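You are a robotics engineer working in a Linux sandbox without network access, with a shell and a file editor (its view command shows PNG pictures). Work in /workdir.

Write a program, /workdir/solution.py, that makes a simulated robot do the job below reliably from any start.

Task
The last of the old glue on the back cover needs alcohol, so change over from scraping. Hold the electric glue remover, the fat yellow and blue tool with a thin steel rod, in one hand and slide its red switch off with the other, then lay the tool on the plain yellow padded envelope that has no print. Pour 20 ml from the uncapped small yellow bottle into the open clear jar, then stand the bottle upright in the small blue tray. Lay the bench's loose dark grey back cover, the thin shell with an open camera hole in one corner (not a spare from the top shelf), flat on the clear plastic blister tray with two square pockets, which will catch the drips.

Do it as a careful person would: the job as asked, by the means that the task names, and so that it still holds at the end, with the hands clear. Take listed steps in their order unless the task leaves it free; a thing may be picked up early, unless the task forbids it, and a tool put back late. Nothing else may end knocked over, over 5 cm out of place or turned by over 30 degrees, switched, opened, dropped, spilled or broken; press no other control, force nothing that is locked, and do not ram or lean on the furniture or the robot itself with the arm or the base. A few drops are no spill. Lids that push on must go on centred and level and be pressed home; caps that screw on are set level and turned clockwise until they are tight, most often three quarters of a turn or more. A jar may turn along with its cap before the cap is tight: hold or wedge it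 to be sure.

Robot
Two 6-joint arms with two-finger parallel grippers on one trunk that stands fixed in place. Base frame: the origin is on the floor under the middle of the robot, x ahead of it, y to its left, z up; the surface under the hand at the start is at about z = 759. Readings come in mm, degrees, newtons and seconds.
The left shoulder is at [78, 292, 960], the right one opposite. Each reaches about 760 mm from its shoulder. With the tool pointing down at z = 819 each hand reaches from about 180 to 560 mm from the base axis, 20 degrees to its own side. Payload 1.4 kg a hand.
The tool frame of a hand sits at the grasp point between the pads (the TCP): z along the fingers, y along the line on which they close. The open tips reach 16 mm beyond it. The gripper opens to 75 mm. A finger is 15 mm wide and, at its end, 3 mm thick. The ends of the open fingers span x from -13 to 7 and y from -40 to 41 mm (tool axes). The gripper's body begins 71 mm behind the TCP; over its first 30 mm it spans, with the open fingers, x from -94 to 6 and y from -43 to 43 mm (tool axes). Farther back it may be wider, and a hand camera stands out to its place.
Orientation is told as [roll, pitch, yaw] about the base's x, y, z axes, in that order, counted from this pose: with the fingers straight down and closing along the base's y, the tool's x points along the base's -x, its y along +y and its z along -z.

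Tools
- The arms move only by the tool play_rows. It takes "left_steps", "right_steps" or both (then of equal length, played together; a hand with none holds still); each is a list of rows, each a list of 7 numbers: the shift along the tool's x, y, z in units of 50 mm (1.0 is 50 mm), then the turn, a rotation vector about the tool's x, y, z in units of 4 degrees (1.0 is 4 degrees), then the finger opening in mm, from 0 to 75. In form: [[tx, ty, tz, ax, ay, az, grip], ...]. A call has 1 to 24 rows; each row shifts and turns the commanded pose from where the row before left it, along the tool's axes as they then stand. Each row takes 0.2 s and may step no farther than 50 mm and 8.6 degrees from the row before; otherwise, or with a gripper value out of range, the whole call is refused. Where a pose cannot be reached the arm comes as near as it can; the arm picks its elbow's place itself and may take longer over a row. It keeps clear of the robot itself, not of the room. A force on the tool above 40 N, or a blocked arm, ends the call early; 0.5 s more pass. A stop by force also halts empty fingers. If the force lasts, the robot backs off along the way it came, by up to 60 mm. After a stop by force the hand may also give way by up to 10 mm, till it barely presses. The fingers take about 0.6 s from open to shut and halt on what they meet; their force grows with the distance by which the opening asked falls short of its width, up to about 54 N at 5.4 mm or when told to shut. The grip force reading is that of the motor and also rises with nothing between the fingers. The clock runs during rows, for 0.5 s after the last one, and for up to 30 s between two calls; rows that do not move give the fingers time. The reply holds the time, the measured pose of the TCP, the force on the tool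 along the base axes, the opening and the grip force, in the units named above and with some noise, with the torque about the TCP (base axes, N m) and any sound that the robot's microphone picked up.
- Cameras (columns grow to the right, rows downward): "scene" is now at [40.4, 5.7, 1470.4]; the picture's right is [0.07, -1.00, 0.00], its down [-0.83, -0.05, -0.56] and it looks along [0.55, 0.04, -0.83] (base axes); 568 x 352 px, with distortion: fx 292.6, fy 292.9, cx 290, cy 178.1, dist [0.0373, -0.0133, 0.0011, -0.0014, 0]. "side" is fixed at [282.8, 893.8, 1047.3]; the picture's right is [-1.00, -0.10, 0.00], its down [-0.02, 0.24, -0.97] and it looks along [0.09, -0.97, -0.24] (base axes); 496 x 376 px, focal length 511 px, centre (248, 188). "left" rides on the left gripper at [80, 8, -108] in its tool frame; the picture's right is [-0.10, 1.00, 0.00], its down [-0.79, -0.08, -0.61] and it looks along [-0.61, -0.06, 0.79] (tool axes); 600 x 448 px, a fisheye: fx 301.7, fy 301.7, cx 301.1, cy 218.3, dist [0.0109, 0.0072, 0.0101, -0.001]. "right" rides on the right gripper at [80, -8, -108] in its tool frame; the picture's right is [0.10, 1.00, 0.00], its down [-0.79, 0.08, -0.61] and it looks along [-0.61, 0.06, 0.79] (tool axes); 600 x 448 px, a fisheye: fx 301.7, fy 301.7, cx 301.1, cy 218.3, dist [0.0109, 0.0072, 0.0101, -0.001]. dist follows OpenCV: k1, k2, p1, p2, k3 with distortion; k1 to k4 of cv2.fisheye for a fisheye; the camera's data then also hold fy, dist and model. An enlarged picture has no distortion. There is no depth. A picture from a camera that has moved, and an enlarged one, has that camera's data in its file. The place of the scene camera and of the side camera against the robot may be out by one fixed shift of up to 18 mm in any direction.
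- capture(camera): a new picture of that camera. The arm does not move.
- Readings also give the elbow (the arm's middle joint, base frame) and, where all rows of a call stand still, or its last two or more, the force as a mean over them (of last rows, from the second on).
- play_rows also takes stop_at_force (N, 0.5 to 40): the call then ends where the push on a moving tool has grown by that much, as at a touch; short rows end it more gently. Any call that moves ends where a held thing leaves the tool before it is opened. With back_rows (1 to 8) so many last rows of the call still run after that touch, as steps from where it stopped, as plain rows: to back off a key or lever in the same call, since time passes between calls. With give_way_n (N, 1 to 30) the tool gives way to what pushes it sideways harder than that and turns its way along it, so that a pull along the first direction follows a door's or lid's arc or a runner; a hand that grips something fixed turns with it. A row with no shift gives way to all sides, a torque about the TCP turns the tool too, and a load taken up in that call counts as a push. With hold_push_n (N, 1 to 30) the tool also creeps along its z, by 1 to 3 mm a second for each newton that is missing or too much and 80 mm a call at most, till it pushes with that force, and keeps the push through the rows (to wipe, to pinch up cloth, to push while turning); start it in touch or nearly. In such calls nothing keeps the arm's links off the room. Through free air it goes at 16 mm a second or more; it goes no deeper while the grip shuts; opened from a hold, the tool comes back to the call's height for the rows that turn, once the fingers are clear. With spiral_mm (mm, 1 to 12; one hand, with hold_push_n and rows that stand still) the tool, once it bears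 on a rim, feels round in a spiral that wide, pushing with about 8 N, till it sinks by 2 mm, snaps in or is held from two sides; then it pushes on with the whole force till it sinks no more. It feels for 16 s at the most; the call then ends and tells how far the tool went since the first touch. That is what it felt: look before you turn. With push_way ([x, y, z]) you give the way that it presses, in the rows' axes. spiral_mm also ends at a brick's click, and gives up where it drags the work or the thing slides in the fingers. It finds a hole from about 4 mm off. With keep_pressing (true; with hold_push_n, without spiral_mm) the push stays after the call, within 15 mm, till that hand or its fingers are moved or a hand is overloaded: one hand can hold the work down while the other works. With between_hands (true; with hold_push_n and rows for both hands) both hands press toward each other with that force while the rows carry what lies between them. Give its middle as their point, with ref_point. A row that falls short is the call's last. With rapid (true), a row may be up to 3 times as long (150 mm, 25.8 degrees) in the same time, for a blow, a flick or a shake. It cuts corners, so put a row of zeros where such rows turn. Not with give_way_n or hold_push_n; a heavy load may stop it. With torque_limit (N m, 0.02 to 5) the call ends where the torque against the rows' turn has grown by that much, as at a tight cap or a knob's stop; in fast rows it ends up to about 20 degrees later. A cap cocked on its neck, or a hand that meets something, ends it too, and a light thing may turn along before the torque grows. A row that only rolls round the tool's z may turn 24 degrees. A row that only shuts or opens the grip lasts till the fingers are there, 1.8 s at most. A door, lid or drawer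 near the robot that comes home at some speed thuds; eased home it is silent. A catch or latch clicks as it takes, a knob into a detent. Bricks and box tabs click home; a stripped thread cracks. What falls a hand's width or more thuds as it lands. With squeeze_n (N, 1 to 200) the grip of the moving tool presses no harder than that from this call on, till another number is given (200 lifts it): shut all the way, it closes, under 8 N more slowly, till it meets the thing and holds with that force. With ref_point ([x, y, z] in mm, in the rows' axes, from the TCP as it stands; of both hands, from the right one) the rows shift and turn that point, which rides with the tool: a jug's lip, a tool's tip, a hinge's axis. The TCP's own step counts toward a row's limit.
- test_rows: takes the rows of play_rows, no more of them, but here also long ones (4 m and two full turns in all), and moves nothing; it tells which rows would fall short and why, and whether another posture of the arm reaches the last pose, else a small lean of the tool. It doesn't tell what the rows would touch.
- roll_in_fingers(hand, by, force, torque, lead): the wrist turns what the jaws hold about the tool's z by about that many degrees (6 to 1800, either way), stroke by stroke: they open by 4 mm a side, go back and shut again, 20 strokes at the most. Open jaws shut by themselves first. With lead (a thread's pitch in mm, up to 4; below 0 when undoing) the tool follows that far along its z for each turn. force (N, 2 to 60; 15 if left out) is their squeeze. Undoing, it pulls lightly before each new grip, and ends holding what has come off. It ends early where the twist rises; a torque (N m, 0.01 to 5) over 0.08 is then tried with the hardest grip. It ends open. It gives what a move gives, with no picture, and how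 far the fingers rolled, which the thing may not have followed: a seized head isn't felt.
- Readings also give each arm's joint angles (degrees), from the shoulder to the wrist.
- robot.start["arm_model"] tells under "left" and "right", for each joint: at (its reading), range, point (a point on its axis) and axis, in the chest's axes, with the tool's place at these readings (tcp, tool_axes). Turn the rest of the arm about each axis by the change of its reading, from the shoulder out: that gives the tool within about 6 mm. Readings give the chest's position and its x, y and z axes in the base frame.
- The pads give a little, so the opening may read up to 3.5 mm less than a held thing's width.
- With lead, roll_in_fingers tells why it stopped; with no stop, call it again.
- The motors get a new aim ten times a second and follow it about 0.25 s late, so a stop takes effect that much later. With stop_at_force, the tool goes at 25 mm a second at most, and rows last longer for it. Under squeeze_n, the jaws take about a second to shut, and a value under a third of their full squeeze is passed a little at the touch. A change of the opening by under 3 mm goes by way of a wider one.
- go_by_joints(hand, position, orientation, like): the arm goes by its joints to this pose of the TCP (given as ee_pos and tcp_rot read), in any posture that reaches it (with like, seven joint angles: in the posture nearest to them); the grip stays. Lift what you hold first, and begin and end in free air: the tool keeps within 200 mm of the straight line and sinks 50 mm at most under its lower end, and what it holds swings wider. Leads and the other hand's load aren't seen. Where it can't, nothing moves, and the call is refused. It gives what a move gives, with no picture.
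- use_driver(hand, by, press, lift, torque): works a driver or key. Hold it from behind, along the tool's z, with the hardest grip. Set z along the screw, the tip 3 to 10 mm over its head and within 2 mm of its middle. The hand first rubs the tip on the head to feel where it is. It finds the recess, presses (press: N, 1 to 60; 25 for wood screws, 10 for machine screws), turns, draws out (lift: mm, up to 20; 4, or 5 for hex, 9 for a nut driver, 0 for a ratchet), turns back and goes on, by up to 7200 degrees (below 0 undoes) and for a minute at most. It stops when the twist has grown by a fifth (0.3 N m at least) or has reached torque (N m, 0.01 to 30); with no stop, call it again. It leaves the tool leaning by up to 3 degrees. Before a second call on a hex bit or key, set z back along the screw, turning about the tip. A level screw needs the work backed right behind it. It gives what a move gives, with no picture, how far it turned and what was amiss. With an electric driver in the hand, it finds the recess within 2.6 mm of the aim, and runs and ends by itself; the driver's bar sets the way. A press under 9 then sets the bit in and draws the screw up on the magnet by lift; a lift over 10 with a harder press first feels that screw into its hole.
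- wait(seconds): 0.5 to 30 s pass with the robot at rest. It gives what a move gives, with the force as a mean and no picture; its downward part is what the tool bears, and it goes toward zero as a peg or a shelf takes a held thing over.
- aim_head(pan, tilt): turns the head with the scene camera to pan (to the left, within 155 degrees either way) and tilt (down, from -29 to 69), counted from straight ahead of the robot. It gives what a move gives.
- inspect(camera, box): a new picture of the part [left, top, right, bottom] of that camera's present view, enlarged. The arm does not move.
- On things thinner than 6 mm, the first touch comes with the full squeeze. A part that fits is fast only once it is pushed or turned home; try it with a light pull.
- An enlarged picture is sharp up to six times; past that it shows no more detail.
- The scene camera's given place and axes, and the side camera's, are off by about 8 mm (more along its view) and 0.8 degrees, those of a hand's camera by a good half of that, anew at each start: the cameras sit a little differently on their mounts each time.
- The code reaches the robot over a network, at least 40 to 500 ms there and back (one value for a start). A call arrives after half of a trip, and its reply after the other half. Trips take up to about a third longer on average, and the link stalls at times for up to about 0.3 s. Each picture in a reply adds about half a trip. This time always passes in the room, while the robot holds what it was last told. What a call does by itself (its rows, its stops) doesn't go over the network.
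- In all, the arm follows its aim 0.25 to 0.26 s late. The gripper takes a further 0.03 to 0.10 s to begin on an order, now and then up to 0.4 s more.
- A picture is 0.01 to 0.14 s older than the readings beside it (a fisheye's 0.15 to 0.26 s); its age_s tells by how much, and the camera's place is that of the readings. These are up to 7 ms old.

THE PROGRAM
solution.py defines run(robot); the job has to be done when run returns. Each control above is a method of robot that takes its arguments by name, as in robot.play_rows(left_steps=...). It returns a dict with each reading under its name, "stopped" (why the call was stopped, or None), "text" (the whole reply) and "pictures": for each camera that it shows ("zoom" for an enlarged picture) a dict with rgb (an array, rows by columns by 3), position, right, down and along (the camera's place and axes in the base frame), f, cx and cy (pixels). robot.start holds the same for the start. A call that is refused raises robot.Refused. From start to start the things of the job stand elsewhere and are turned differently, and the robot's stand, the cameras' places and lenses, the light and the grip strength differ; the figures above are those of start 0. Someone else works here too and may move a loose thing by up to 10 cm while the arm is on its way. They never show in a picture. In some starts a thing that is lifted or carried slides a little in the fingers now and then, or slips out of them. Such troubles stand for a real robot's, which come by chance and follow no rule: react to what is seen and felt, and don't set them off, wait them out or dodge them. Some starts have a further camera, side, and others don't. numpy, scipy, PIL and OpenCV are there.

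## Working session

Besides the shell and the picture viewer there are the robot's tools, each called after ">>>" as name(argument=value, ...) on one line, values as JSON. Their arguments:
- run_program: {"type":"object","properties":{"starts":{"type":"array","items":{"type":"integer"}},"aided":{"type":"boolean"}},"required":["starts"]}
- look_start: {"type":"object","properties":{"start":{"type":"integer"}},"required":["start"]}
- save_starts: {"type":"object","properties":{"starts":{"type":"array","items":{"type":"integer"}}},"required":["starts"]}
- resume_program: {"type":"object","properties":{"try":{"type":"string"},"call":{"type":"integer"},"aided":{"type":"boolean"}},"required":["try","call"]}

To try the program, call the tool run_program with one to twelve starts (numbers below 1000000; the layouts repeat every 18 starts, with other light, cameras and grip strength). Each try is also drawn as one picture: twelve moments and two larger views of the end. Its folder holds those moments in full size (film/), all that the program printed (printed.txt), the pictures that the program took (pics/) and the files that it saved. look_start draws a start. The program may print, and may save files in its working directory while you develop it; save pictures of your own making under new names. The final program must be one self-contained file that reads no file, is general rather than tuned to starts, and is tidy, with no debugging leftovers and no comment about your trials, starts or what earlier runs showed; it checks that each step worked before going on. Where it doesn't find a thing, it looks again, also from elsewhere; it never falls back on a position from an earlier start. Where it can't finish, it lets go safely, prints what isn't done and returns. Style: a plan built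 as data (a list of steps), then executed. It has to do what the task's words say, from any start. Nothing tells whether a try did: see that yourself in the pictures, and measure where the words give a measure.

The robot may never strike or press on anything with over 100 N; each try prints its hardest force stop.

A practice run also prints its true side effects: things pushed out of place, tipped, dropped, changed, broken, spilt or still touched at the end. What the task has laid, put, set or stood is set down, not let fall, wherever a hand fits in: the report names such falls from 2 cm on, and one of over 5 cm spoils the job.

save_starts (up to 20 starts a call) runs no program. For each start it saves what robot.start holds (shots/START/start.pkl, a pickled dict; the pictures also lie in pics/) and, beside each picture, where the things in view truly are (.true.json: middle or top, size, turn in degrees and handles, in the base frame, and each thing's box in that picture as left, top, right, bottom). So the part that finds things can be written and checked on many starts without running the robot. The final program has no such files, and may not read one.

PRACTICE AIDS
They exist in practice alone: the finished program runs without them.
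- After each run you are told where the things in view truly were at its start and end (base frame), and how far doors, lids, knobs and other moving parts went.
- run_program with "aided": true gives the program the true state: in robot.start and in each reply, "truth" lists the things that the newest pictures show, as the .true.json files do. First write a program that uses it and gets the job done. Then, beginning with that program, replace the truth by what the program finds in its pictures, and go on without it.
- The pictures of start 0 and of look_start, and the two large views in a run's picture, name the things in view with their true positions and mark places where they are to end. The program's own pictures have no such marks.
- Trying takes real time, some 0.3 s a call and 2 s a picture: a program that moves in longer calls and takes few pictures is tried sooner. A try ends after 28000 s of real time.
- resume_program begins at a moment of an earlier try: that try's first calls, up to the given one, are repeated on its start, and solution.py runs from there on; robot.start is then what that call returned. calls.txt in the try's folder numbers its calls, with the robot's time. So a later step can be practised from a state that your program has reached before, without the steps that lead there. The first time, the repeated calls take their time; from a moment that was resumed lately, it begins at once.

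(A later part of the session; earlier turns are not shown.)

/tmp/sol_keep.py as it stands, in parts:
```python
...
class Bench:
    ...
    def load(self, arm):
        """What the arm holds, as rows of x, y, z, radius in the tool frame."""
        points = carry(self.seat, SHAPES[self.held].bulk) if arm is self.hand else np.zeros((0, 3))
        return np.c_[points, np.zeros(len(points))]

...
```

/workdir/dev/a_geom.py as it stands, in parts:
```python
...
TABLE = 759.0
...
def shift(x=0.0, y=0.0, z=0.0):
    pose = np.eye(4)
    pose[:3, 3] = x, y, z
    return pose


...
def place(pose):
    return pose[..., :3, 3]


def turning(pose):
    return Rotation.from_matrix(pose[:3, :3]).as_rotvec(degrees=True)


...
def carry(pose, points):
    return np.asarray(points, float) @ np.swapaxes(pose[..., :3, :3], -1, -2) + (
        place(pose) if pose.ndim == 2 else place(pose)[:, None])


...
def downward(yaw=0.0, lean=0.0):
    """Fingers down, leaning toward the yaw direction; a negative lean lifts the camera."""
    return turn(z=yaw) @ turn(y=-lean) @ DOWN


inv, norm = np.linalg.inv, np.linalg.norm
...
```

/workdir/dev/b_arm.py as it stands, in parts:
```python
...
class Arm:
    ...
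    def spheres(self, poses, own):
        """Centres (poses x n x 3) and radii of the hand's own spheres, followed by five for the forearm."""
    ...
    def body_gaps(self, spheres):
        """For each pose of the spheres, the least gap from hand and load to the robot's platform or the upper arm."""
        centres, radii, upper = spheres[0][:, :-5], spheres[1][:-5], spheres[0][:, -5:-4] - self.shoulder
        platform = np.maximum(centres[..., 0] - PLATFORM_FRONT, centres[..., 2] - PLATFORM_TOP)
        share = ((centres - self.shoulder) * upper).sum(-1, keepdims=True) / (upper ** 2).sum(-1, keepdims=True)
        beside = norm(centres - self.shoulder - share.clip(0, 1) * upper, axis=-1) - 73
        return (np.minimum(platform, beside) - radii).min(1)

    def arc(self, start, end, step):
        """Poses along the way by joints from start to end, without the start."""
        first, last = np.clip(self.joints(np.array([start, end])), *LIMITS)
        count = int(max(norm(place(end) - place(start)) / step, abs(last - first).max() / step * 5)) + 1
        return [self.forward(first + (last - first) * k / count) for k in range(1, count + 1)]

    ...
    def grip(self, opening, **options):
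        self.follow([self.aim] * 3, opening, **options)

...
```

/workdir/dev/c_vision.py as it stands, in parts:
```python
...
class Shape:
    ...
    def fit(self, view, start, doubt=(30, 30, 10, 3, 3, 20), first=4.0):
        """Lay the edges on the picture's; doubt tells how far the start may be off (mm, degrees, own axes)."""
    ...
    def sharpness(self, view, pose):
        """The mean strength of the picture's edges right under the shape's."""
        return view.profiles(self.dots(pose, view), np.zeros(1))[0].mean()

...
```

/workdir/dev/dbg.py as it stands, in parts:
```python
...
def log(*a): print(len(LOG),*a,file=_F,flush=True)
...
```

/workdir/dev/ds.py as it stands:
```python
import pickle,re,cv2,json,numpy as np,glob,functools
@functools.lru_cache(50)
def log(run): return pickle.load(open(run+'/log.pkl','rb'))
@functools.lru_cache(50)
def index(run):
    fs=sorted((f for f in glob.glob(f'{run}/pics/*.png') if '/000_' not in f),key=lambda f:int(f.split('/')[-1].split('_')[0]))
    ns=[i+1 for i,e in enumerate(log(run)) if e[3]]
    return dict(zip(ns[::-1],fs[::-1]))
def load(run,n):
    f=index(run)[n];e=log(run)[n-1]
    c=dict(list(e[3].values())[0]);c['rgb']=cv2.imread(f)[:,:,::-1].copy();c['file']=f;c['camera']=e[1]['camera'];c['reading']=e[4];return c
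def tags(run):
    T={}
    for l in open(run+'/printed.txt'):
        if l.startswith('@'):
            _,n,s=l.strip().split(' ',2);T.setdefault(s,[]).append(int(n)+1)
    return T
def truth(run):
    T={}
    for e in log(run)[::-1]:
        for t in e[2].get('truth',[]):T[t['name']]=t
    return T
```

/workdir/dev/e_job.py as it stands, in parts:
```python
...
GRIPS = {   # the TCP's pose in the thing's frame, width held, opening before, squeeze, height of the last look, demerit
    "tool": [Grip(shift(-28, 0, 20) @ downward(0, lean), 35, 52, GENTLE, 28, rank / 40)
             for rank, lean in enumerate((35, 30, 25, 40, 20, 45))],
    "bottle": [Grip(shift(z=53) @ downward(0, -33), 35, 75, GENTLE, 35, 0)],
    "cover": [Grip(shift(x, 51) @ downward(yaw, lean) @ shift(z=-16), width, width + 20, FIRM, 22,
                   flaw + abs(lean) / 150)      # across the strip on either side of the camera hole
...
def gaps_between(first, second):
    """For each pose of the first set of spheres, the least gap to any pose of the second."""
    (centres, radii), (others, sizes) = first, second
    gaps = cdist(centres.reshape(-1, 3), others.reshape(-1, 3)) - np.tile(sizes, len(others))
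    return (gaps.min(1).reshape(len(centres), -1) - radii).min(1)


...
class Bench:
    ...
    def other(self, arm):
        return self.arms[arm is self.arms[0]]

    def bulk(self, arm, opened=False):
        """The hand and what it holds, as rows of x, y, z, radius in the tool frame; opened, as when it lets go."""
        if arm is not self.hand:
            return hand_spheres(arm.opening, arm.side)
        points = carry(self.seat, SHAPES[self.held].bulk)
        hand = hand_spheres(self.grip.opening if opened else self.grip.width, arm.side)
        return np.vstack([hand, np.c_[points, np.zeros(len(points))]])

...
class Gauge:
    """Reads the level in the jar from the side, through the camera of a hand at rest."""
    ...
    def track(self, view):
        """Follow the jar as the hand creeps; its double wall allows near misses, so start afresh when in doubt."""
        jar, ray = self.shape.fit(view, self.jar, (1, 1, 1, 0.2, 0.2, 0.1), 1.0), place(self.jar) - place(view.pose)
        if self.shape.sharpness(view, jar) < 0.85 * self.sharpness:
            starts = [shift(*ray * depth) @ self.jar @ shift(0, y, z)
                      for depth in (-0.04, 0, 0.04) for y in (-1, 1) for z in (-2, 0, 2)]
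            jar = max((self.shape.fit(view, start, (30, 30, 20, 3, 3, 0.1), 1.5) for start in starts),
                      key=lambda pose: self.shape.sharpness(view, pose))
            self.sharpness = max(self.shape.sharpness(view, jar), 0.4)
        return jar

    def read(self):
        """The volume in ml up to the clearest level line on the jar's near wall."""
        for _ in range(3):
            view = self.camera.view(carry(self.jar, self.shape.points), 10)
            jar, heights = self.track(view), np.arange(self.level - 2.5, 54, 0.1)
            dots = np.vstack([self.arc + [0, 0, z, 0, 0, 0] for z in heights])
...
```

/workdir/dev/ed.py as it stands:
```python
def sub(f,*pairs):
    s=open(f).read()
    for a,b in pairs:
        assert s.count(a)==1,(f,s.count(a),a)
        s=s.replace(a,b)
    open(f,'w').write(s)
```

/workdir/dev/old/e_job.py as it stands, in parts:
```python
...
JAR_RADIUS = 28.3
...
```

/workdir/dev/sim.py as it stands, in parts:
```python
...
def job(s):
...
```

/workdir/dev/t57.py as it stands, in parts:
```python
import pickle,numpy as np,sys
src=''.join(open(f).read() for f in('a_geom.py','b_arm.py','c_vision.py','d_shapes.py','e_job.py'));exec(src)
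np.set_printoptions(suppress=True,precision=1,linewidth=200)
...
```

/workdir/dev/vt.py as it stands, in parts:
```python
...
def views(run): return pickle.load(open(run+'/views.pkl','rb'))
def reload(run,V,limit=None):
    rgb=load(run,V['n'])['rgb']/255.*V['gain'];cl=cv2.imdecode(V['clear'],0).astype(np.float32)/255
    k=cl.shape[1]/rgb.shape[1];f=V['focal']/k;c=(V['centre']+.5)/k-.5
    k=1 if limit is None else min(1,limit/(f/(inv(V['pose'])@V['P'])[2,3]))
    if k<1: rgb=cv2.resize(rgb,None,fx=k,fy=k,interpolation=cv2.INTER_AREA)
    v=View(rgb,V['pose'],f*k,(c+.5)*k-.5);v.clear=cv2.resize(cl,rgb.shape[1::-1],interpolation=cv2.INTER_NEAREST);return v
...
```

```bash
cd /workdir/dev; cat a_geom.py c_vision.py; sed -n '/^def jar_shape/,/^def /p' d_shapes.py
```

```text
from collections import Counter, namedtuple
from itertools import product

import cv2
import numpy as np
from scipy.spatial import ConvexHull
from scipy.spatial.distance import cdist
from scipy.spatial.transform import Rotation

TABLE = 759.0


class Trouble(Exception):
    """A step cannot be finished."""


# ---------------------------------------------------------------- poses (4 x 4, mm and degrees)

def shift(x=0.0, y=0.0, z=0.0):
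    pose = np.eye(4)
    pose[:3, 3] = x, y, z
    return pose


def turn(x=0.0, y=0.0, z=0.0):
    pose = np.eye(4)
    pose[:3, :3] = cv2.Rodrigues(np.radians([x, y, z]))[0]
    return pose


def place(pose):
    return pose[..., :3, 3]


def turning(pose):
    return Rotation.from_matrix(pose[:3, :3]).as_rotvec(degrees=True)


def heading(pose):
    return np.degrees(np.arctan2(pose[1, 0], pose[0, 0]))


def carry(pose, points):
    return np.asarray(points, float) @ np.swapaxes(pose[..., :3, :3], -1, -2) + (
        place(pose) if pose.ndim == 2 else place(pose)[:, None])


def put(pose, point):
    """The same orientation at another place."""
    return shift(*(np.asarray(point) - place(pose))) @ pose


def upright(pose):
    return shift(*place(pose)) @ turn(z=heading(pose))


def unit(vectors):
    return vectors / (np.linalg.norm(vectors, axis=-1, keepdims=True) + 1e-9)


def straight(start, end, step=20.0, swing=6.0):
    """Poses along the straight way from start to end, without the start."""
    way, angle = place(end) - place(start), turning(inv(start) @ end)
    count = int(np.ceil(max(np.linalg.norm(way) / step, np.linalg.norm(angle) / swing, 1e-6)))
    return [shift(*way * k) @ start @ turn(*angle * k) for k in np.arange(1, count + 1) / count]


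def downward(yaw=0.0, lean=0.0):
    """Fingers down, leaning toward the yaw direction; a negative lean lifts the camera."""
    return turn(z=yaw) @ turn(y=-lean) @ DOWN


inv, norm = np.linalg.inv, np.linalg.norm
DOWN = np.diag([-1.0, 1.0, -1.0, 1.0])


# ---------------------------------------------------------------- pictures and shapes

def rounded(length, width, radius, z=0.0, x=0.0, y=0.0):
    """A closed, level outline with round corners."""
    angles = (np.arange(49) + 0.5) * np.pi / 24
    circle = np.stack([np.cos(angles), np.sin(angles)], 1)
    flat = radius * circle + np.sign(circle) * [length / 2 - radius, width / 2 - radius] + [x, y]
    return np.c_[flat, np.full(49, z)]


def ring(radius, z):
    return rounded(2 * radius, 2 * radius, radius, z)


def area(length, width, z, x=0.0, y=0.0):
    """Points that fill a level rectangle."""
    xs, ys = (np.linspace(-size / 2, size / 2, int(np.clip(size / 3, 2, 12))) for size in (length, width))
    return np.array([(x + a, y + b, z) for a in xs for b in ys])


def dotted(line, spacing=2.0):
    """Evenly spaced points on a polyline, each with its direction: rows of six numbers."""
    line = np.asarray(line, float)
    lengths = np.r_[0, np.cumsum(norm(np.diff(line, axis=0), axis=1))]
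    marks = np.linspace(0, lengths[-1], int(lengths[-1] / spacing) + 2)
    dots = np.stack([np.interp(marks, lengths, line[:, k]) for k in range(3)], 1)
    return np.c_[(dots[1:] + dots[:-1]) / 2, unit(np.diff(dots, axis=0))]


def ramp(values, low, high):
    return np.clip((values - low) / (high - low), 0, 1)


def edge_field(rgb, smooth):
    """Per pixel, the squared colour gradient as a complex number (two channels)."""
    lab = cv2.GaussianBlur(cv2.cvtColor(rgb, cv2.COLOR_RGB2Lab), (0, 0), 0.8) * np.float32([1, 1.3, 1.3])
    gx, gy = (cv2.Sobel(lab, -1, k, 1 - k, scale=0.125) for k in (1, 0))
    return cv2.GaussianBlur(np.dstack([(gx * gx - gy * gy).sum(2), 2 * (gx * gy).sum(2)]), (0, 0), smooth)


def tint(rgb, colour):
    """How well each pixel of a white-balanced picture has the colour, from 0 to 1."""
    hue, sat, value = cv2.split(cv2.cvtColor(rgb, cv2.COLOR_RGB2HSV))
    if colour in HUES:
        middle, spread, least = HUES[colour]
        return ramp(abs((hue - middle + 180) % 360 - 180), spread + 4, spread) * ramp(sat, least - 0.1, least) * ramp(
            value, 0.12, 0.2)
    if colour == "slate":
        return ramp((rgb[..., 2] - rgb[..., 0]) / (value + 0.05), 0.03, 0.1) * ramp(sat, 0.55, 0.45)
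    if colour == "pale":
        return ramp(value, 0.5, 0.62) * ramp(sat, 0.45, 0.35)
    if colour == "glint":
        peaks = cv2.morphologyEx(value, cv2.MORPH_TOPHAT, np.ones((7, 7))) * ramp(sat, 0.35, 0.2)
        return ramp(cv2.GaussianBlur(peaks, (0, 0), 3), 0.015, 0.05)
    return ramp(value, 0.24, 0.16)


HUES = {"yellow": (49, 11, 0.5), "blue": (224, 20, 0.5), "red": (356, 10, 0.6)}     # hue, spread, saturation


class View:
    """A picture without distortion, with the pose of its camera."""

    def __init__(self, rgb, pose, focal, centre):
        self.rgb, self.pose, self.focal, self.centre = np.clip(rgb, 0, 1).astype(np.float32), pose, focal, centre
        self.clear = np.ones(rgb.shape[:2], np.float32)
        self.edges = edge_field(self.rgb, 1.2)

    def pixels(self, points):
        local = carry(inv(self.pose), points)
        return self.centre + self.focal * local[..., :2] / np.maximum(local[..., 2:], 5.0)

    def at_height(self, pose, height):
        """The pose, stood upright where its line of sight meets that height."""
        ray = place(pose) - place(self.pose)
        return upright(shift(*ray * (height - pose[2, 3]) / ray[2]) @ pose)

    def hide(self, points):
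        """Ignore the part of the picture behind the convex hull of the points."""
        hull = cv2.convexHull(np.clip(self.pixels(points), -3e4, 3e4).astype(np.int32))
        cv2.fillConvexPoly(self.clear, hull, 0)
        cv2.polylines(self.clear, [hull], True, 0, 9)

    @staticmethod
    def sample(image, pixels):
        return cv2.remap(image, np.float32(pixels).reshape(len(pixels), -1, 2), None, cv2.INTER_LINEAR)

    def profiles(self, dots, offsets):
        """Edge strength (0 to 1) across each dot at the offsets (mm), with pixels, normals and scale."""
        at = self.pixels(dots[:, :3])
        normal = unit(self.pixels(dots[:, :3] + 0.1 * dots[:, 3:]) - at)[:, ::-1] * [1, -1]
        scale = self.focal / np.maximum(carry(inv(self.pose), dots[:, :3])[:, 2], 5.0)
        across = at[:, None] + (scale[:, None] * normal)[:, None] * offsets[:, None]
        square = np.stack([normal[:, 0] ** 2 - normal[:, 1] ** 2, 2 * normal[:, 0] * normal[:, 1]], 1)
        field = self.sample(self.edges, across)
        power = 3 * (field * square[:, None]).sum(-1) - 2 * norm(field, axis=-1)
        slope = np.sqrt(np.maximum(power, 0))
        return slope / (slope + 1.5) * self.sample(self.clear, across), at, normal, scale


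def stitched(views):
    """One view out of several enlargements of the same camera."""
    focal = min(view.focal for view in views)
    corners = np.array([(corner - view.centre) * focal / view.focal
                        for view in views for corner in (0, view.rgb.shape[1::-1])])
    centre, (columns, rows) = -corners.min(0), np.ptp(corners, axis=0).astype(int)
    rgb = np.zeros((rows, columns, 3), np.float32)
    for view in views:
        scale = focal / view.focal
        cv2.warpAffine(view.rgb, np.c_[scale * np.eye(2), centre - scale * view.centre], (columns, rows), rgb,
                       borderMode=cv2.BORDER_TRANSPARENT)
    return View(rgb, views[0].pose, focal, centre)


class Camera:
    """Takes enlarged, white-balanced pictures. A hand's camera rides on its arm."""

    def __init__(self, link, name, picture, arm=None):
        self.link, self.name, self.arm, self.gain = link, name, arm, None
        self.focal, self.centre = picture["f"], np.array([picture["cx"], picture["cy"]])
        self.size = np.array(picture["rgb"].shape[1::-1])
        pose = shift(*picture["position"])
        pose[:3, :3] = Rotation.from_matrix(np.array([picture[k] for k in ("right", "down", "along")]).T).as_matrix()
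        self.seat = inv(arm.pose) @ pose if arm else pose

    @property
    def pose(self):
        return self.arm.pose @ self.seat if self.arm else self.seat

    def pixels(self, local):
        """Roughly where points, given in the camera's axes, lie in the whole picture."""
        angle = np.arctan2(norm(local[..., :2], axis=-1), local[..., 2])[..., None]
        return self.centre + self.focal * unit(local[..., :2]) * (angle if self.arm else np.tan(angle.clip(0, 1.4)))

    def share_seen(self, hands, points, blockers):
        """For each pose of the hand, how much of the points is in the picture and not behind the blockers."""
        clear = np.zeros(self.size[::-1], np.uint8)
        cv2.circle(clear, tuple(map(int, self.centre)), int(self.focal), 1, -1)
        clear[:6] = clear[-6:] = clear[:, :6] = clear[:, -6:] = 0
        for blocker in blockers:
            cv2.fillConvexPoly(clear, cv2.convexHull(self.pixels(carry(inv(self.seat), blocker)).astype(np.int32)), 0)
        return View.sample(clear, self.pixels(carry(inv(hands @ self.seat), points))).mean(1)

    def view(self, points, margin=0.0):
        """An enlargement of the part of the picture that holds the points, with at most 4 pixels to the mm."""
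        spread = margin * np.vstack([np.diag([1, 1, 0.3]), np.diag([-1, -1, -0.3])])
        local = carry(inv(self.pose), (points[:, None] + spread).reshape(-1, 3))
        at = self.pixels(local)
        if self.arm:
            at = np.clip(at, self.centre - 0.85 * self.focal, self.centre + 0.85 * self.focal)
        low = np.clip(at.min(0), 0, self.size - 60)
        high = np.clip(at.max(0), low + 60, self.size)
        picture = self.link.call("inspect", camera=self.name, box=[int(v) for v in (*low, *high)])["pictures"]["zoom"]
        rgb = picture["rgb"] / 255.0
        if self.gain is None:
            bright = rgb.max(2)
            self.gain = 0.38 / np.median(rgb[(rgb.min(2) > 0.7 * bright) & (bright > np.percentile(bright, 35))], 0)
        scale = min(1.0, 4 * max(local[:, 2].mean(), 100) / picture["f"])
        rgb = cv2.resize(rgb * self.gain, None, fx=scale, fy=scale, interpolation=cv2.INTER_AREA)
        return View(rgb, self.pose, scale * picture["f"], scale * np.array([picture["cx"], picture["cy"]]) - 0.5)


class Shape:
    """What a thing looks like, with the origin in the middle of its foot.

    lines are always visible, bands lie on the first solid, solids are convex and show their outline;
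    patches are (colour, weight, points); the shape repeats after `turns` degrees (0 if round);
    extra points only count for keeping clear of things.
    """

    def __init__(self, radius, height, turns, lines=(), bands=(), solids=(), patches=(), extra=()):
        self.radius, self.height, self.turns, self.solids, self.patches = radius, height, turns, solids, patches
        self.lines, self.bands = (np.vstack([np.zeros((0, 6))] + [dotted(line) for line in group])
                                  for group in (lines, bands))
        self.points = np.vstack([self.lines[::3, :3], *(solid[::2] for solid in solids)])
        self.bulk = np.vstack([self.points[::3], *extra])

    def dots(self, pose, view):
        """The edges that the view should show of the thing at this pose, in the base frame."""
        eye, parts = place(inv(pose) @ view.pose), [self.lines]
        if len(self.bands):
            hull = ConvexHull(self.solids[0]).equations
            outward = hull[(self.bands[:, :3] @ hull[:, :3].T + hull[:, 3]).argmax(1), :3]
            parts.append(self.bands[(outward * unit(eye - self.bands[:, :3])).sum(1) > 0.2])
        for solid in self.solids:
            corners = cv2.convexHull(np.float32(view.pixels(carry(pose, solid))), returnPoints=False)[:, 0]
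            parts.append(dotted(solid[np.r_[corners, corners[0]]]))
        dots = np.vstack(parts)
        return np.c_[carry(pose, dots[:, :3]), dots[:, 3:] @ pose[:3, :3].T]

    def search(self, view, guess, reach, swing, count):
        """Likely (score, pose) within reach (x, y) and swing of the guess, from the view flattened layer by layer."""
        cell, pad = 2.0, int(self.radius / 2) + 14
        xs, ys = (cell * np.arange(-(size // cell) - pad, size // cell + pad + 1) for size in np.broadcast_to(reach, 2))
        fine = np.dstack(np.meshgrid(*(v[0] + cell * (np.arange(2 * len(v)) / 2 - 0.25) for v in (xs, ys))))

        def layer(image, z, measure):
            pixels = view.pixels(carry(guess, np.dstack([fine, np.full(fine.shape[:2], z)])))
            clear = cv2.erode(view.sample(view.clear, pixels), np.ones((5, 5)))
            return [cv2.GaussianBlur(cv2.resize(part * clear, (len(xs), len(ys)), interpolation=cv2.INTER_AREA),
                                     (0, 0), 0.9) for part in cv2.split(measure(view.sample(image, pixels)))]

        def directions(rgb):
            field = edge_field(rgb, 1.0)
            return field / (norm(field, axis=2, keepdims=True) + 1.0)

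        terms = [(layer(tint(view.rgb, colour), points[:, 2].mean(), np.asarray)[0], points, weight / len(points), None)
                 for colour, weight, points in self.patches]
        levels = np.round(self.lines[:, 2] / 6)
        for dots in (self.lines[levels == level] for level in np.unique(levels)):
            parts = layer(cv2.GaussianBlur(view.rgb, (0, 0), 0.7), dots[:, 2].mean(), directions)
            terms += [(part, dots, 2 / len(self.lines), wave) for part, wave in zip(parts, (np.cos, np.sin))]
        best, best_yaw = np.full((len(ys), len(xs)), -9.0, np.float32), np.zeros((len(ys), len(xs)))
        swing = min(swing, self.turns / 2)
        for yaw in np.arange(-swing, max(swing, 1), 5):
            score = 0
            for image, points, weight, wave in terms:
                if wave:
                    weight = weight * wave(2 * (np.arctan2(points[:, 4], points[:, 3]) + np.radians(yaw + 90)))
                cells = np.round(carry(turn(z=yaw), points[:, :3]) / cell).astype(int) + pad
                kernel = np.zeros((2 * pad + 1, 2 * pad + 1), np.float32)
                np.add.at(kernel, (cells[:, 1], cells[:, 0]), weight)
                score = score + cv2.filter2D(image, -1, kernel, borderType=cv2.BORDER_CONSTANT)
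            best_yaw[score > best], best = yaw, np.maximum(best, score)
        best, best_yaw, found = best[pad:-pad, pad:-pad].copy(), best_yaw[pad:-pad, pad:-pad], []
        for _ in range(count):
            row, column = np.unravel_index(best.argmax(), best.shape)
            pose = guess @ shift(xs[column + pad], ys[row + pad]) @ turn(z=best_yaw[row, column])
            found.append((best[row, column], pose))
            cv2.circle(best, (int(column), int(row)), 6, -9.0, -1)
        return found

    def find(self, view, guess, reach, swing=180, depths=(-0.06, -0.03, 0, 0.03, 0.06), floor=(TABLE, np.inf)):
        """The best pose near the guess and its merit.

        depths are the changes of distance to try, as fractions; floor is the height at which it should stand,
        with its doubt.
        """
        ray = place(guess) - place(view.pose)
        found = [item for depth in depths for item in self.search(view, shift(*ray * depth) @ guess, reach, swing, 4)]
        fits = [self.fit(view, pose) for _, pose in sorted(found, key=lambda item: -item[0])[:8]]
        best = max(fits + [self.fit(view, guess, (8, 8, 5, 2, 2, 3))],
                   key=lambda pose: self.rank(view, pose) - ((pose[2, 3] - floor[0]) / floor[1]) ** 2)
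        return best, self.merit(view, best)

    def fit(self, view, start, doubt=(30, 30, 10, 3, 3, 20), first=4.0):
        """Lay the edges on the picture's; doubt tells how far the start may be off (mm, degrees, own axes)."""
        doubt, state = np.array(doubt, float), np.zeros(6)

        def posed(values):
            return start @ shift(*values[:3]) @ turn(*values[3:])

        for spread in np.repeat(np.geomspace(first, 0.5, 6), 2):
            pose, offsets = posed(state), spread * np.linspace(-2.2, 2.2, 45)
            dots = self.dots(pose, view)
            strength, at, normal, scale = view.profiles(dots, offsets)
            peaks = strength * (strength >= np.maximum(np.roll(strength, 1, 1), np.roll(strength, -1, 1)))
            peaks = peaks[:, 1:-1] ** 2 * np.exp(-(offsets[1:-1] / spread) ** 2 / 2)
            gaps, trust = offsets[1:-1][peaks.argmax(1)], ramp(peaks.max(1), 0.02, 0.3)
            own = carry(inv(pose), dots[:, :3])
            slopes = np.stack([((view.pixels(carry(posed(state + nudge), own)) - at) * normal).sum(1) / scale / 0.01
                               for nudge in 0.01 * np.eye(6)], 1)
            step = np.zeros(6)
            for _ in range(4):
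                weights = trust / (1 + ((gaps - slopes @ step) / (0.5 * spread)) ** 2) / (2 * spread ** 2)
                step = np.linalg.solve(slopes.T * weights @ slopes + np.diag(doubt ** -2),
                                       slopes.T @ (weights * gaps) - state / doubt ** 2)
            state += step
        return posed(state)

    def rank(self, view, pose):
        """Like the merit, but it tells an exact fit from a near one."""
        return self.merit(view, pose) * (1 + self.sharpness(view, pose))

    def sharpness(self, view, pose):
        """The mean strength of the picture's edges right under the shape's."""
        return view.profiles(self.dots(pose, view), np.zeros(1))[0].mean()

    def merit(self, view, pose):
        """From 0 to 1: how much of the edges and colours the view confirms at this pose."""
        strength, at, _, scale = view.profiles(self.dots(pose, view), np.linspace(-0.7, 0.7, 9))
        seen = view.sample(view.clear, at)[:, 0]
        edges = ramp(strength.max(1), 0.25, 0.45) @ seen / max(seen.sum(), 0.55 * len(seen))
        agree = total = 1e-6
        for colour, weight, points in self.patches:
            at = view.pixels(carry(pose, points))
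            seen, has = (view.sample(image, at)[:, 0] for image in (view.clear, tint(view.rgb, colour)))
            agree += abs(weight) * np.mean(seen * (has if weight > 0 else 1 - has))
            total += abs(weight) * np.mean(seen)
        return edges * agree / total
def jar_shape(line):
    """The clear jar, with one more line that shows in it."""
    wall = [ring(27.6, 0), ring(30, 3.5), ring(30, 46), ring(27.9, 53), ring(27.9, 64)]
    return Shape(30, 64, 0, lines=[ring(27.9, 64), ring(25.8, 64), line], solids=[np.vstack(wall)])


def tool_shape(roll):
```

```bash
cd /workdir/dev; cat > t58.py <<'E'
from vt import *
import glob
for run in sys.argv[1:]:
    V=[v for v in views('/workdir/runs/'+run) if v['name']=='gauge']
    P0=V[3]['P'];C0=V[3]['pose']
    print(run)
    for v in V[::3]+V[-2:]:
        D=inv(P0)@v['P'];C=inv(C0)@v['pose'];loc=place(inv(v['pose'])@v['P'])-place(inv(C0)@P0)
        print(v['n'],'jar',place(D).round(1),turning(D).round(1),'cam',place(C).round(1),turning(C).round(2),'in cam',loc.round(1),'lev %.2f'%v['m'])
E
python3 t58.py 022_start22 022_start57 017_start61 | cut -c1-150
```

```text
022_start22
137 jar [-0.  -0.2  0. ] [ 0. -0. -0.] cam [0.6 0.7 0.2] [ 0. -0.  0.] in cam [-0.4 -0.7 -0.2] lev 27.06
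150 jar [0. 0. 0.] [-0.  0. -0.] cam [0. 0. 0.] [ 0. -0.  0.] in cam [0. 0. 0.] lev 27.08
162 jar [0.1 0.4 0.1] [ 0.1  0.  -0. ] cam [ 0.  -0.2 -0. ] [ 0.01 -0.08 -0.06] in cam [ 0.2  0.4 -0.1] lev 27.08
174 jar [0.1 0.4 0.1] [ 0.1  0.  -0. ] cam [-0.1 -0.5 -0.1] [ 0.01 -0.08 -0.06] in cam [ 0.4  0.6 -0. ] lev 27.11
188 jar [0.  0.3 0.1] [ 0.1  0.  -0. ] cam [-0.2 -0.6 -0.1] [ 0.01 -0.08 -0.06] in cam [ 0.6  0.8 -0. ] lev 27.08
203 jar [-0.1  0.1  0. ] [ 0. -0. -0.] cam [-0.2 -0.7 -0.1] [ 0.01 -0.08 -0.06] in cam [0.7 0.8 0.1] lev 27.12
213 jar [ 0.   0.2 -0. ] [ 0. -0. -0.] cam [-0.3 -0.8 -0.1] [ 0.01 -0.08 -0.06] in cam [0.8 0.9 0.1] lev 29.65
219 jar [ 0.1  0.1 -0.1] [ 0.  -0.1 -0. ] cam [-0.3 -0.8 -0.1] [ 0.01 -0.08 -0.06] in cam [0.9 0.8 0.1] lev 32.12
225 jar [-5.6  0.9 -2.2] [ 1.2  0.  -0. ] cam [-0.3 -0.9 -0.1] [ 0.01 -0.08 -0.06] in cam [-0.   1.5  6. ] lev 32.48
231 jar [-7.2  1.  -2.5] [ 1.2  0.1 -0. ] cam [-0.3 -0.9 -0.1] [ 0.01 -0.08 -0.06] in cam [-0.1  2.   7.6] lev 32.89
238 jar [ 4.4 -0.1  3.2] [-0.7  1.6  0. ] cam [-0.3 -0.9 -0. ] [ 0.01 -0.08 -0.06] in cam [ 1.2  1.9 -5.4] lev 36.22
235 jar [-6.8  0.8 -2.9] [ 1.1  0.1 -0. ] cam [-0.3 -0.9 -0. ] [ 0.01 -0.08 -0.06] in cam [0.1 1.5 7.4] lev 34.60
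238 jar [ 4.4 -0.1  3.2] [-0.7  1.6  0. ] cam [-0.3 -0.9 -0. ] [ 0.01 -0.08 -0.06] in cam [ 1.2  1.9 -5.4] lev 36.22
022_start57
145 jar [-0.5  0.4 -0.2] [-0.  0.  0.] cam [-0.2  0.9 -0.5] [ 0.02 -0.16 -0.12] in cam [ 0.8 -0.6  1.1] lev 26.79
160 jar [0. 0. 0.] [0. 0. 0.] cam [ 0. -0.  0.] [-0. -0. -0.] in cam [0. 0. 0.] lev 26.76
172 jar [ 0.1  0.4 -0. ] [-0. -0. -0.] cam [ 0.6 -0.3  0.2] [ 0.   -0.09  0.05] in cam [-0.4  0.2 -0.3] lev 26.82
184 jar [ 0.1 -0.1 -0.1] [-0. -0. -0.] cam [ 0.4 -0.7  0.4] [-0.01  0.08  0.06] in cam [-0.8  0.4 -0.5] lev 26.78
197 jar [ 0.   0.1 -0.1] [-0. -0. -0.] cam [ 0.5 -0.8  0.8] [-0.01  0.08  0.06] in cam [-1.1  0.7 -0.7] lev 26.79
209 jar [ 0.2 -0.  -0. ] [-0. -0. -0.] cam [ 0.4 -1.   1. ] [-0.02  0.16  0.12] in cam [-1.3  0.8 -1.2] lev 26.82
219 jar [0.6 0.3 0.1] [-0.1 -0.1 -0. ] cam [ 0.7 -1.2  1.2] [-0.02  0.07  0.17] in cam [-1.5  0.9 -1.7] lev 28.87
225 jar [0.7 0.1 0.1] [-0.1 -0.1 -0. ] cam [ 0.5 -1.3  1.2] [-0.02  0.16  0.12] in cam [-1.5  0.9 -1.9] lev 31.57
231 jar [0.6 0.1 0.1] [-0.  -0.1 -0. ] cam [ 0.6 -1.3  1.3] [-0.02  0.16  0.12] in cam [-1.6  1.  -1.9] lev 32.51
237 jar [0.6 0.2 0. ] [-0.  -0.1 -0. ] cam [ 0.6 -1.4  1.3] [-0.02  0.16  0.12] in cam [-1.7  1.  -1.8] lev 33.04
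243 jar [0.4 0.1 0. ] [ 0. -0. -0.] cam [ 0.7 -1.4  1.3] [-0.02  0.16  0.12] in cam [-1.8  1.1 -1.7] lev 33.14
249 jar [ 0.6 -0.2  0.2] [-0.1 -0.  -0. ] cam [ 0.6 -1.4  1.4] [-0.03  0.24  0.18] in cam [-1.9  1.1 -2. ] lev 34.36
257 jar [ 0.5 -0.1  0.1] [-0.  -0.1 -0. ] cam [ 0.6 -1.6  1.5] [-0.03  0.24  0.18] in cam [-1.9  1.2 -1.9] lev 33.96
263 jar [ 0.5 -0.1  0.1] [-0.  -0.1 -0. ] cam [ 0.6 -1.6  1.5] [-0.03  0.24  0.18] in cam [-2.   1.3 -2. ] lev 34.10
270 jar [ 0.7 -0.1  0.2] [-0.1 -0.1 -0. ] cam [ 0.7 -1.7  1.5] [-0.03  0.24  0.18] in cam [-2.   1.3 -2.2] lev 34.41
267 jar [ 1.  -0.1  0.2] [-0.1 -0.1 -0. ] cam [ 0.6 -1.7  1.5] [-0.03  0.24  0.18] in cam [-2.   1.2 -2.5] lev 34.78
270 jar [ 0.7 -0.1  0.2] [-0.1 -0.1 -0. ] cam [ 0.7 -1.7  1.5] [-0.03  0.24  0.18] in cam [-2.   1.3 -2.2] lev 34.41
017_start61
130 jar [ 0.3 -0.1 -0.1] [ 0. -0. -0.] cam [-0.   0.2 -0.3] [ 0.  0. -0.] in cam [ 0.1 -0.4  0.1] lev 27.13
146 jar [ 0. -0.  0.] [ 0. -0. -0.] cam [ 0.  0. -0.] [ 0.  0. -0.] in cam [0. 0. 0.] lev 27.09
160 jar [-0.2  0.2 -0.1] [-0.  0.  0.] cam [-0.1 -0.2  0.3] [ 0.  0. -0.] in cam [-0.1  0.2 -0.1] lev 27.07
173 jar [-0.1 -0.7 -0. ] [-0.  0.  0.] cam [ 0.1 -0.3  0.3] [-0.    0.09 -0.05] in cam [-0.2  0.3 -0.2] lev 27.09
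186 jar [-0.1 -0.7  0.1] [-0.   0.1  0. ] cam [ 0.2 -0.3  0.4] [-0.    0.09 -0.05] in cam [-0.3  0.5 -0.3] lev 27.07
200 jar [-10.    0.   -8.5] [ 0.4 -3.5  0. ] cam [ 0.3 -0.2  0.5] [ 0.1   0.1  -0.04] in cam [-0.9 -1.2 12.5] lev 25.41
208 jar [-19.4  -0.5 -14.8] [-1.4 -5.8 -0.1] cam [ 0.3 -0.3  0.5] [ 0.1   0.1  -0.04] in cam [-0.1 -1.7 23.7] lev 29.69
214 jar [-14.5  -0.3 -11. ] [-0.9 -4.4 -0.1] cam [ 0.4 -0.4  0.4] [ 0.1   0.1  -0.04] in cam [-0.6 -0.7 17.7] lev 31.47
220 jar [-14.1  -0.1 -12.1] [-0.8 -4.4 -0.1] cam [ 0.4 -0.4  0.4] [ 0.1   0.1  -0.04] in cam [-0.7 -1.9 17.9] lev 34.84
228 jar [-0.5 -0.1 -1.1] [-0.1 -0.5 -0.1] cam [ 0.5 -0.5  0.6] [0.1  0.01 0.01] in cam [-0.5  0.6  0.5] lev 33.73
234 jar [ 0.1 -0.1 -0.7] [-0.1 -0.2 -0.1] cam [ 0.5 -0.6  0.6] [0.1  0.01 0.01] in cam [-0.5  0.8 -0.3] lev 33.82
240 jar [ 0.2 -0.1 -0.5] [-0.1 -0.2 -0.1] cam [ 0.6 -0.5  0.7] [0.1  0.01 0.01] in cam [-0.5  0.8 -0.6] lev 34.32
247 jar [ 0.1 -0.1 -0.5] [-0.1 -0.1 -0.1] cam [ 0.6 -0.6  0.7] [0.1  0.01 0.01] in cam [-0.6  1.  -0.5] lev 34.43
254 jar [ 0.2  0.4 -0.5] [ 0.  -0.1 -0.1] cam [ 0.8 -0.6  0.7] [ 0.11 -0.07 -0.06] in cam [-0.6  1.  -0.6] lev 34.42
260 jar [ 0.2  0.4 -0.4] [ 0.  -0.1 -0.1] cam [ 0.8 -0.6  0.7] [ 0.11 -0.07 -0.06] in cam [-0.6  1.1 -0.7] lev 34.79
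266 jar [ 0.3  0.4 -0.5] [ 0.  -0.1 -0.1] cam [ 0.8 -0.7  0.8] [ 0.11 -0.07 -0.06] in cam [-0.6  1.1 -0.7] lev 35.20
266 jar [ 0.3  0.4 -0.5] [ 0.  -0.1 -0.1] cam [ 0.8 -0.7  0.8] [ 0.11 -0.07 -0.06] in cam [-0.6  1.1 -0.7] lev 35.20
269 jar [ 0.2  0.3 -0.4] [ 0.  -0.1 -0.1] cam [ 0.9 -0.6  0.8] [ 0.11 -0.07 -0.06] in cam [-0.6  1.1 -0.8] lev 35.19
```

```bash
cd /workdir/dev; cp e_job.py e_job_v18.py; cp b_arm.py b_arm_v18.py; cat > t59.py <<'E'
from vt import *
exec(open('e_job.py').read())
for run in sys.argv[1:]:
    run='/workdir/runs/'+run
    V=[v for v in views(run) if v['name']=='gauge']
    class Cam:
        pose=V[0]['pose']
        def view(s,*a): return s.v
    c=Cam();W=[v for v in views(run) if v['who'][0]=='watch'] if 0 else [v for v in views(run) if v.get('who',[''])[0]=='watch']
    g=Gauge(c,W[-1]['P']);out=[];old=[]
    for v in V:
        c.v=reload(run,v)
        try:out.append(g.read())
        except Trouble:out.append(np.nan)
        old.append(np.pi*JAR_RADIUS**2*v['m']/1000)
    out=np.array(out)-np.median(out[:5]);old=np.array(old)-np.median(old[:5]);k=max(0,np.argmax(np.maximum(abs(old),abs(out))>0.8)-1)
    print(run[14:],'\n old',' '.join('%.1f'%x for x in old[k:]),'\n new',' '.join('%.1f'%x for x in out[k:]),'sharp %.2f'%g.shape.sharpness(c.v,g.jar),flush=True)
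E
python3 - <<'E'
from ed import sub
sub('e_job.py',('''        """Follow the jar as the hand creeps; its double wall allows near misses, so start afresh when in doubt."""
        jar, ray = self.shape.fit(view, self.jar, (1, 1, 1, 0.2, 0.2, 0.1), 1.0), place(self.jar) - place(view.pose)
        if self.shape.sharpness(view, jar) < 0.85 * self.sharpness:
            starts = [shift(*ray * depth) @ self.jar @ shift(0, y, z)
                      for depth in (-0.04, 0, 0.04) for y in (-1, 1) for z in (-2, 0, 2)]
            jar = max((self.shape.fit(view, start, (30, 30, 20, 3, 3, 0.1), 1.5) for start in starts),
                      key=lambda pose: self.shape.sharpness(view, pose))
            self.sharpness = max(self.shape.sharpness(view, jar), 0.4)
        return jar
''','''        """Follow the jar as the hand creeps; its double wall allows near misses, so start afresh when in doubt.

        The pouring hand may hide the rim, and then only a far better fit counts.
        """
        jar, ray = self.shape.fit(view, self.jar, (1, 1, 1, 0.2, 0.2, 0.1), 1.0), place(self.jar) - place(view.pose)
        if self.shape.sharpness(view, jar) < 0.85 * self.sharpness:
            starts = [shift(*ray * depth) @ self.jar @ shift(0, y, z)
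                      for depth in (-0.04, 0, 0.04) for y in (-1, 1) for z in (-2, 0, 2)]
            fresh = max((self.shape.fit(view, start, (30, 30, 20, 3, 3, 0.1), 1.5) for start in starts),
                        key=lambda pose: self.shape.sharpness(view, pose))
            if self.sharpness == 1 or self.shape.sharpness(view, fresh) > 1.2 * self.shape.sharpness(view, jar):
                jar = fresh
            self.sharpness = max(self.shape.sharpness(view, jar), 0.4)
        return jar
'''))
E
nproc; for r in 022_start22 017_start61 016_start43 016_start50 016_start45; do python3 t59.py $r & done; wait
```

```text
2
016_start45 
 old 0.1 -3.0 3.6 3.9 4.1 7.8 10.5 11.4 12.2 15.3 17.9 19.1 19.8 20.4 20.2 
 new -0.1 -3.3 4.2 4.2 4.1 8.0 10.7 11.6 12.3 15.4 18.0 19.2 19.9 20.3 20.3 sharp 0.65
016_start50 
 old -0.0 -1.9 0.0 0.1 0.2 0.2 0.1 0.3 0.2 0.1 0.1 0.1 0.0 0.2 0.5 0.7 2.3 4.0 8.2 10.5 12.4 13.1 13.6 15.2 16.5 16.7 15.9 17.7 18.6 18.0 17.7 19.9 19.6 
 new -0.3 0.0 0.1 -0.0 0.3 0.2 -0.2 0.1 0.1 0.1 -0.0 -0.1 0.2 0.0 0.2 0.1 2.3 4.2 8.3 10.6 12.5 13.3 13.7 15.4 16.8 17.0 16.1 17.9 18.8 18.3 17.7 20.1 19.8 sharp 0.51
022_start22 
 old 0.1 1.1 3.0 6.4 10.0 11.6 12.6 11.7 8.1 13.4 16.3 15.0 14.5 14.8 18.7 22.8 
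 new 0.0 1.1 3.2 6.6 10.2 11.8 12.7 13.4 13.2 16.1 19.5 18.5 18.5 19.4 21.3 22.2 sharp 0.31
017_start61 
 old -0.1 -4.2 0.4 4.6 6.5 7.3 8.2 10.9 12.8 14.8 19.3 16.5 16.4 16.5 16.5 16.7 16.8 16.7 16.7 18.0 18.9 19.2 18.3 18.3 18.3 18.3 18.3 18.2 19.2 18.9 18.8 20.2 20.2 
 new 0.1 -3.6 3.9 7.7 9.9 10.9 11.4 13.7 16.4 17.5 17.7 16.7 16.7 16.7 16.8 16.8 16.8 16.8 16.9 18.2 19.2 19.3 18.4 18.4 18.5 18.4 18.4 18.4 19.0 19.0 19.0 20.3 20.3 sharp 0.44
016_start43 
 old 0.0 -1.2 4.3 7.1 8.7 9.6 9.2 11.3 13.6 15.6 16.5 17.1 17.8 17.8 17.2 17.0 17.2 19.0 18.4 18.4 18.5 18.5 18.7 18.8 19.1 19.3 19.4 19.9 20.1 21.6 21.0 
 new -0.0 -1.1 4.5 7.2 8.8 9.7 9.4 11.3 13.7 15.8 16.6 17.1 17.9 17.9 17.3 17.1 17.4 19.0 18.6 18.6 18.6 18.7 18.9 18.9 19.3 19.5 19.5 20.0 20.3 21.8 21.2 sharp 0.40
```

```bash
cd /workdir/dev; cat simall.sh; cat sim.py
```

```text
(python sim.py $1 $2 0 1 2 3 4 5 6 7 8 > /tmp/a.txt & python sim.py $1 $2 9 10 11 12 13 14 15 16 17 >/tmp/b.txt; wait); cat /tmp/a.txt /tmp/b.txt | sed 's/ [0-9]*s / /; s/ arms=25//; s/ low=50//; s/ hands=0/ /; s/ post=.*slack[0-9-]*)//; s/ tilt=-[23][0-9]//'
"""kinematic dry run with perfect perception: python sim.py [jitter seed]"""
import sys,pickle,json,glob,inspect as _i
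from vt import *
exec(open('e_job.py').read()+open('f_plan.py').read())
class R:
    class Refused(Exception):pass
    def wait(s,seconds): s.t+=seconds;return dict(t=s.t)
def job(s):
    r=R();r.t=0;r.start=pickle.load(open(f'../shots/{s}/start.pkl','rb'));j=Job(r);T={}
    for f in glob.glob(f'../shots/{s}/pics/*.true.json'):
        for t in json.load(open(f))['things']:T[t['name']]=t
    for k,n in NAMES.items():
        if n in T:j.things[k]=shift(*T[n]['centre'][:2],TABLE)@turn(z=T[n]['yaw'])
    j.things['cap']=shift(-83,271)@j.things['tool'];j.all=T
    for a in j.arms:a.true=a.aim
    return j
_pose=Arm.pose.fget
Arm.pose=property(lambda a:getattr(a,'true',None) if hasattr(a,'true') else _pose(a))
Arm.width=property(lambda a:J.grip.width if J.hand is a else a.opening);Arm.squeeze=property(lambda a:50)
def note(k,v,who):
    if k not in W or v<W[k][0]:W[k]=(v,who)
def follow(a,path,opening=None,**o):
    if opening is not None:a.opening=float(opening)
    path=[p for b,c in zip([a.aim,*path],path) for p in straight(b,c,15,4)];P=np.array(path)
    st=[f.function for f in _i.stack(0)[1:8]];step=next((f for f in st if f in('take','lay','switch_off','pour','prepare','clear_away')),'?')
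    who=step+':'+str(J.held)+':'+'/'.join(f for f in st[:st.index(step)] if f not in('move',))[:22] if step!='?' else '?'
    S=a.spheres(P,J.bulk(a))
    b=J.other(a);note('slack',a.slack(P[-1:]).min() if 'park' not in st else 99,who);W['rows']=(W.get('rows',(0,))[0]+len(P),'')
    if 'stroke' not in st and not(step=='switch_off' and 'settle' in st):note('arms',gaps_between(S,b.spheres(b.pose[None],J.bulk(b))).min(),who)
    for n in OBSTACLES:
        if n!=J.held and n in J.things and not(n==CUR[0] and ('settle' in st or 'let_go' in st or 'grip' in st)) and not(n=='tray' and CUR[0]=='bottle' and step=='lay'):note('room',J.gaps(n,S).min(),who+'>'+n)
    note('body',a.body_gaps(S).min(),who)
    if 'travel' in st:note('low',(S[0][...,2]-S[1]).min()-TABLE,who)
    if J.held=='bottle' and J.hand is a and 'meter' not in st:note('tilt',-np.degrees(np.arccos((P@J.seat)[:,2,2].min().clip(max=1))),who)
    a.aim=a.true=path[-1]
    if 'meter' in st: J.link.reading['t']+=2;J.vol=max(getattr(J,'vol',0),2.2*(np.degrees(np.arccos((a.true@J.seat)[2,2].clip(max=1)))-78))
    return True
Arm.follow=follow
def lower(a,g,press=4):a.move(g);return 0
Arm.lower=lower
Job.prepare=lambda j:j.park(*j.arms);PLAN[0]=PLAN[0]._replace(action=lambda j:prepare(j))
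def prepare(j):j.park(*j.arms)
def spot(j,arm,name,*a,**k):
    s=j.cameras[arm].share_seen(arm.pose[None],j.outline(name),j.blockers(arm))[0];f=_i.stack(0)[1].function
    if f in('look','meter','take'):note('seen',100*s,f+':'+name)
    if name=='blister' and J.held:W['bl']=(0,W.get('bl',(0,''))[1]+'%.0f '%(100*s))
    return True
Job.spot=spot;Job.check_hold=lambda j:None
def see(j,p,t,r):j.n=getattr(j,'n',0)+1;return t,j.n>5
Job.see_switch=see;Job.lamp_lit=lambda *a:False
class G:
    level=26.5
    def read(s):J.link.reading['t']+=.5;return 60+getattr(J,'vol',0)
def watch(j,w,post):
    j.travel(w,post);W['post']=(norm(place(post@j.cameras[w].seat)-place(j.things['jar'])),'slack%.0f'%w.slack(post[None])[0]);return G()
Job.watch=watch
_take=Job.take
_choose=Job.choose
def choose(j,arm,goals,name):
    p=j.things[name]
    try:return _choose(j,arm,goals,name)
    except Trouble:
        j.things[name]=p;G=np.array(goals);S=arm.spheres(G,j.bulk(arm));e=j.access(arm,goals,name);k=e.argmax()
        m='noway %s %s %s slack %.0f body %.0f '%(arm.name,name,place(p)[:2].round(),arm.slack(G)[k],arm.body_gaps(S)[k])+str({n:int(j.gaps(n,S)[k]) for n in OBSTACLES if j.gaps(n,S)[k]<10 and n not in(name,j.held)})
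        if m not in W:W[m]=(0,'')
        raise
Job.choose=choose
def take(j,n,t):CUR[0]=n;_take(j,n,t);W['hands']=(0,W.get('hands',(0,''))[1]+j.hand.name[0])
Job.take=take
if __name__=='__main__':
  jit=float(sys.argv[1]) if len(sys.argv)>1 else 0;rng=np.random.default_rng(int(sys.argv[2]) if len(sys.argv)>2 else 0)
  for s in (map(int,sys.argv[3:]) if len(sys.argv)>3 else range(18)):
    J=job(s);W={};CUR=[None];t0=time.time()
    if len(J.things)<8:print(s,'missing',set(SHAPES)-set(J.things));continue
    for n in J.things:J.things[n]=shift(*rng.normal(size=2)*jit)@J.things[n]
    for step in PLAN:
        r=carry_out(J,step)
        if r:print('  NOT',step.text,r)
    ok=dict(body=8,slack=4,arms=24,room=15,low=25,tilt=-45,seen=55)
    print(s,'%.0fs'%(time.time()-t0),' '.join('%s=%.0f%s'%(k,v[0],'(%s)'%v[1] if v[0]<ok.get(k,999) and v[1] else '') for k,v in W.items() if k!='rows'))
```

```bash
cd /workdir/dev; cat > t60.py <<'E'
from sim import *
import sim
L=pickle.load(open('../runs/022_start22/log.pkl','rb'))
J=sim.J=job(4);l,r=J.arms
for a in J.arms: del a.true
J.link.reading=L[238][4]
for a in J.arms:a.true=a.aim=a.pose
J.held,J.hand,J.grip='bottle',l,GRIPS['bottle'][0];J.seat=inv(J.grip.pose)
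arm=r;goal=shift(260, 470 * arm.side, 985) @ downward(10 * arm.side);own=J.bulk(arm);other=l
for out,side,height in product((0,70),(0,80),(130,170,210,90,0)):
    tops = [shift(out, side*arm.side, max(0, TABLE + height - (carry(pose, own[:, :3])[:, 2] - own[:, 3]).min())) @ pose for pose in (arm.aim, goal)]
    stops = [arm.aim] + [top for top, end in zip(tops, (arm.aim, goal)) if not np.allclose(top, end)] + [goal]
    route = [pose for start, end in zip(stops, stops[1:]) for pose in arm.arc(start, end, 40)]
    S = arm.spheres(np.array(route), own)
    print(out,side,height,'body',arm.body_gaps(S)[:9].round(),'beside',gaps_between(S, other.spheres(other.pose[None], J.bulk(other)))[:9].round())
E
python3 t60.py
```

```text
0 0 130 body [55. 58. 59. 56. 53. 52. 53. 55. 59.] beside [ 33.  14.  -7. -12.  14.  46.  79. 112. 146.]
0 0 170 body [57. 59. 61. 60. 56. 54. 53. 53. 55.] beside [ 46.  30.  14.  -7. -12.  14.  47.  79. 112.]
0 0 210 body [75. 83. 76. 70. 64. 59. 55. 53. 53.] beside [38. 28.  9.  6. -8. -1. 20. 49. 82.]
0 0 90 body [55. 58. 59. 56. 53. 52. 53. 55. 59.] beside [ 33.  14.  -7. -12.  14.  46.  79. 112. 146.]
0 0 0 body [55. 58. 59. 56. 53. 52. 53. 55. 59.] beside [ 33.  14.  -7. -12.  14.  46.  79. 112. 146.]
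0 80 130 body [48. 23.  0.  6. 14. 22. 31. 41. 51.] beside [ 55.  67.  77.  55.  41.  40.  57.  85. 119.]
0 80 170 body [48. 25.  2.  8. 15. 23. 32. 41. 51.] beside [ 54.  66.  77.  56.  42.  41.  57.  85. 120.]
0 80 210 body [54. 36. 20. 23. 27. 32. 37. 44. 52.] beside [ 45.  51.  67.  47.  36.  38.  56.  86. 122.]
0 80 90 body [48. 23.  0.  6. 14. 22. 31. 41. 51.] beside [ 55.  67.  77.  55.  41.  40.  57.  85. 119.]
0 80 0 body [48. 23.  0.  6. 14. 22. 31. 41. 51.] beside [ 55.  67.  77.  55.  41.  40.  57.  85. 119.]
70 0 130 body [53. 67. 88. 87. 86. 85. 85. 85. 85.] beside [ 22.  -1. -32. -36.  -5.  31.  70. 109. 151.]
70 0 170 body [55. 70. 88. 87. 86. 85. 85. 85. 85.] beside [ 21.  -3. -30. -38.  -5.  31.  71. 109. 151.]
70 0 210 body [68. 83. 93. 90. 87. 84. 82. 81. 81.] beside [ 22.  -2. -23. -36. -18.   6.  38.  72. 110.]
70 0 90 body [53. 67. 88. 87. 86. 85. 85. 85. 85.] beside [ 22.  -1. -32. -36.  -5.  31.  70. 109. 151.]
70 0 0 body [53. 67. 88. 87. 86. 85. 85. 85. 85.] beside [ 22.  -1. -32. -36.  -5.  31.  70. 109. 151.]
70 80 130 body [53. 48. 37. 28. 44. 58. 70. 80. 87.] beside [ 40.  28.  17.  11.   6.  32.  65. 100. 138.]
70 80 170 body [54. 48. 38. 30. 45. 58. 70. 79. 87.] beside [ 39.  28.  18.  11.   7.  32.  66. 100. 138.]
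70 80 210 body [63. 55. 48. 43. 53. 62. 70. 77. 82.] beside [ 33.  24.  13.   9.   9.  34.  69. 103. 140.]
70 80 90 body [53. 48. 37. 28. 44. 58. 70. 80. 87.] beside [ 40.  28.  17.  11.   6.  32.  65. 100. 138.]
70 80 0 body [53. 48. 37. 28. 44. 58. 70. 80. 87.] beside [ 40.  28.  17.  11.   6.  32.  65. 100. 138.]
```

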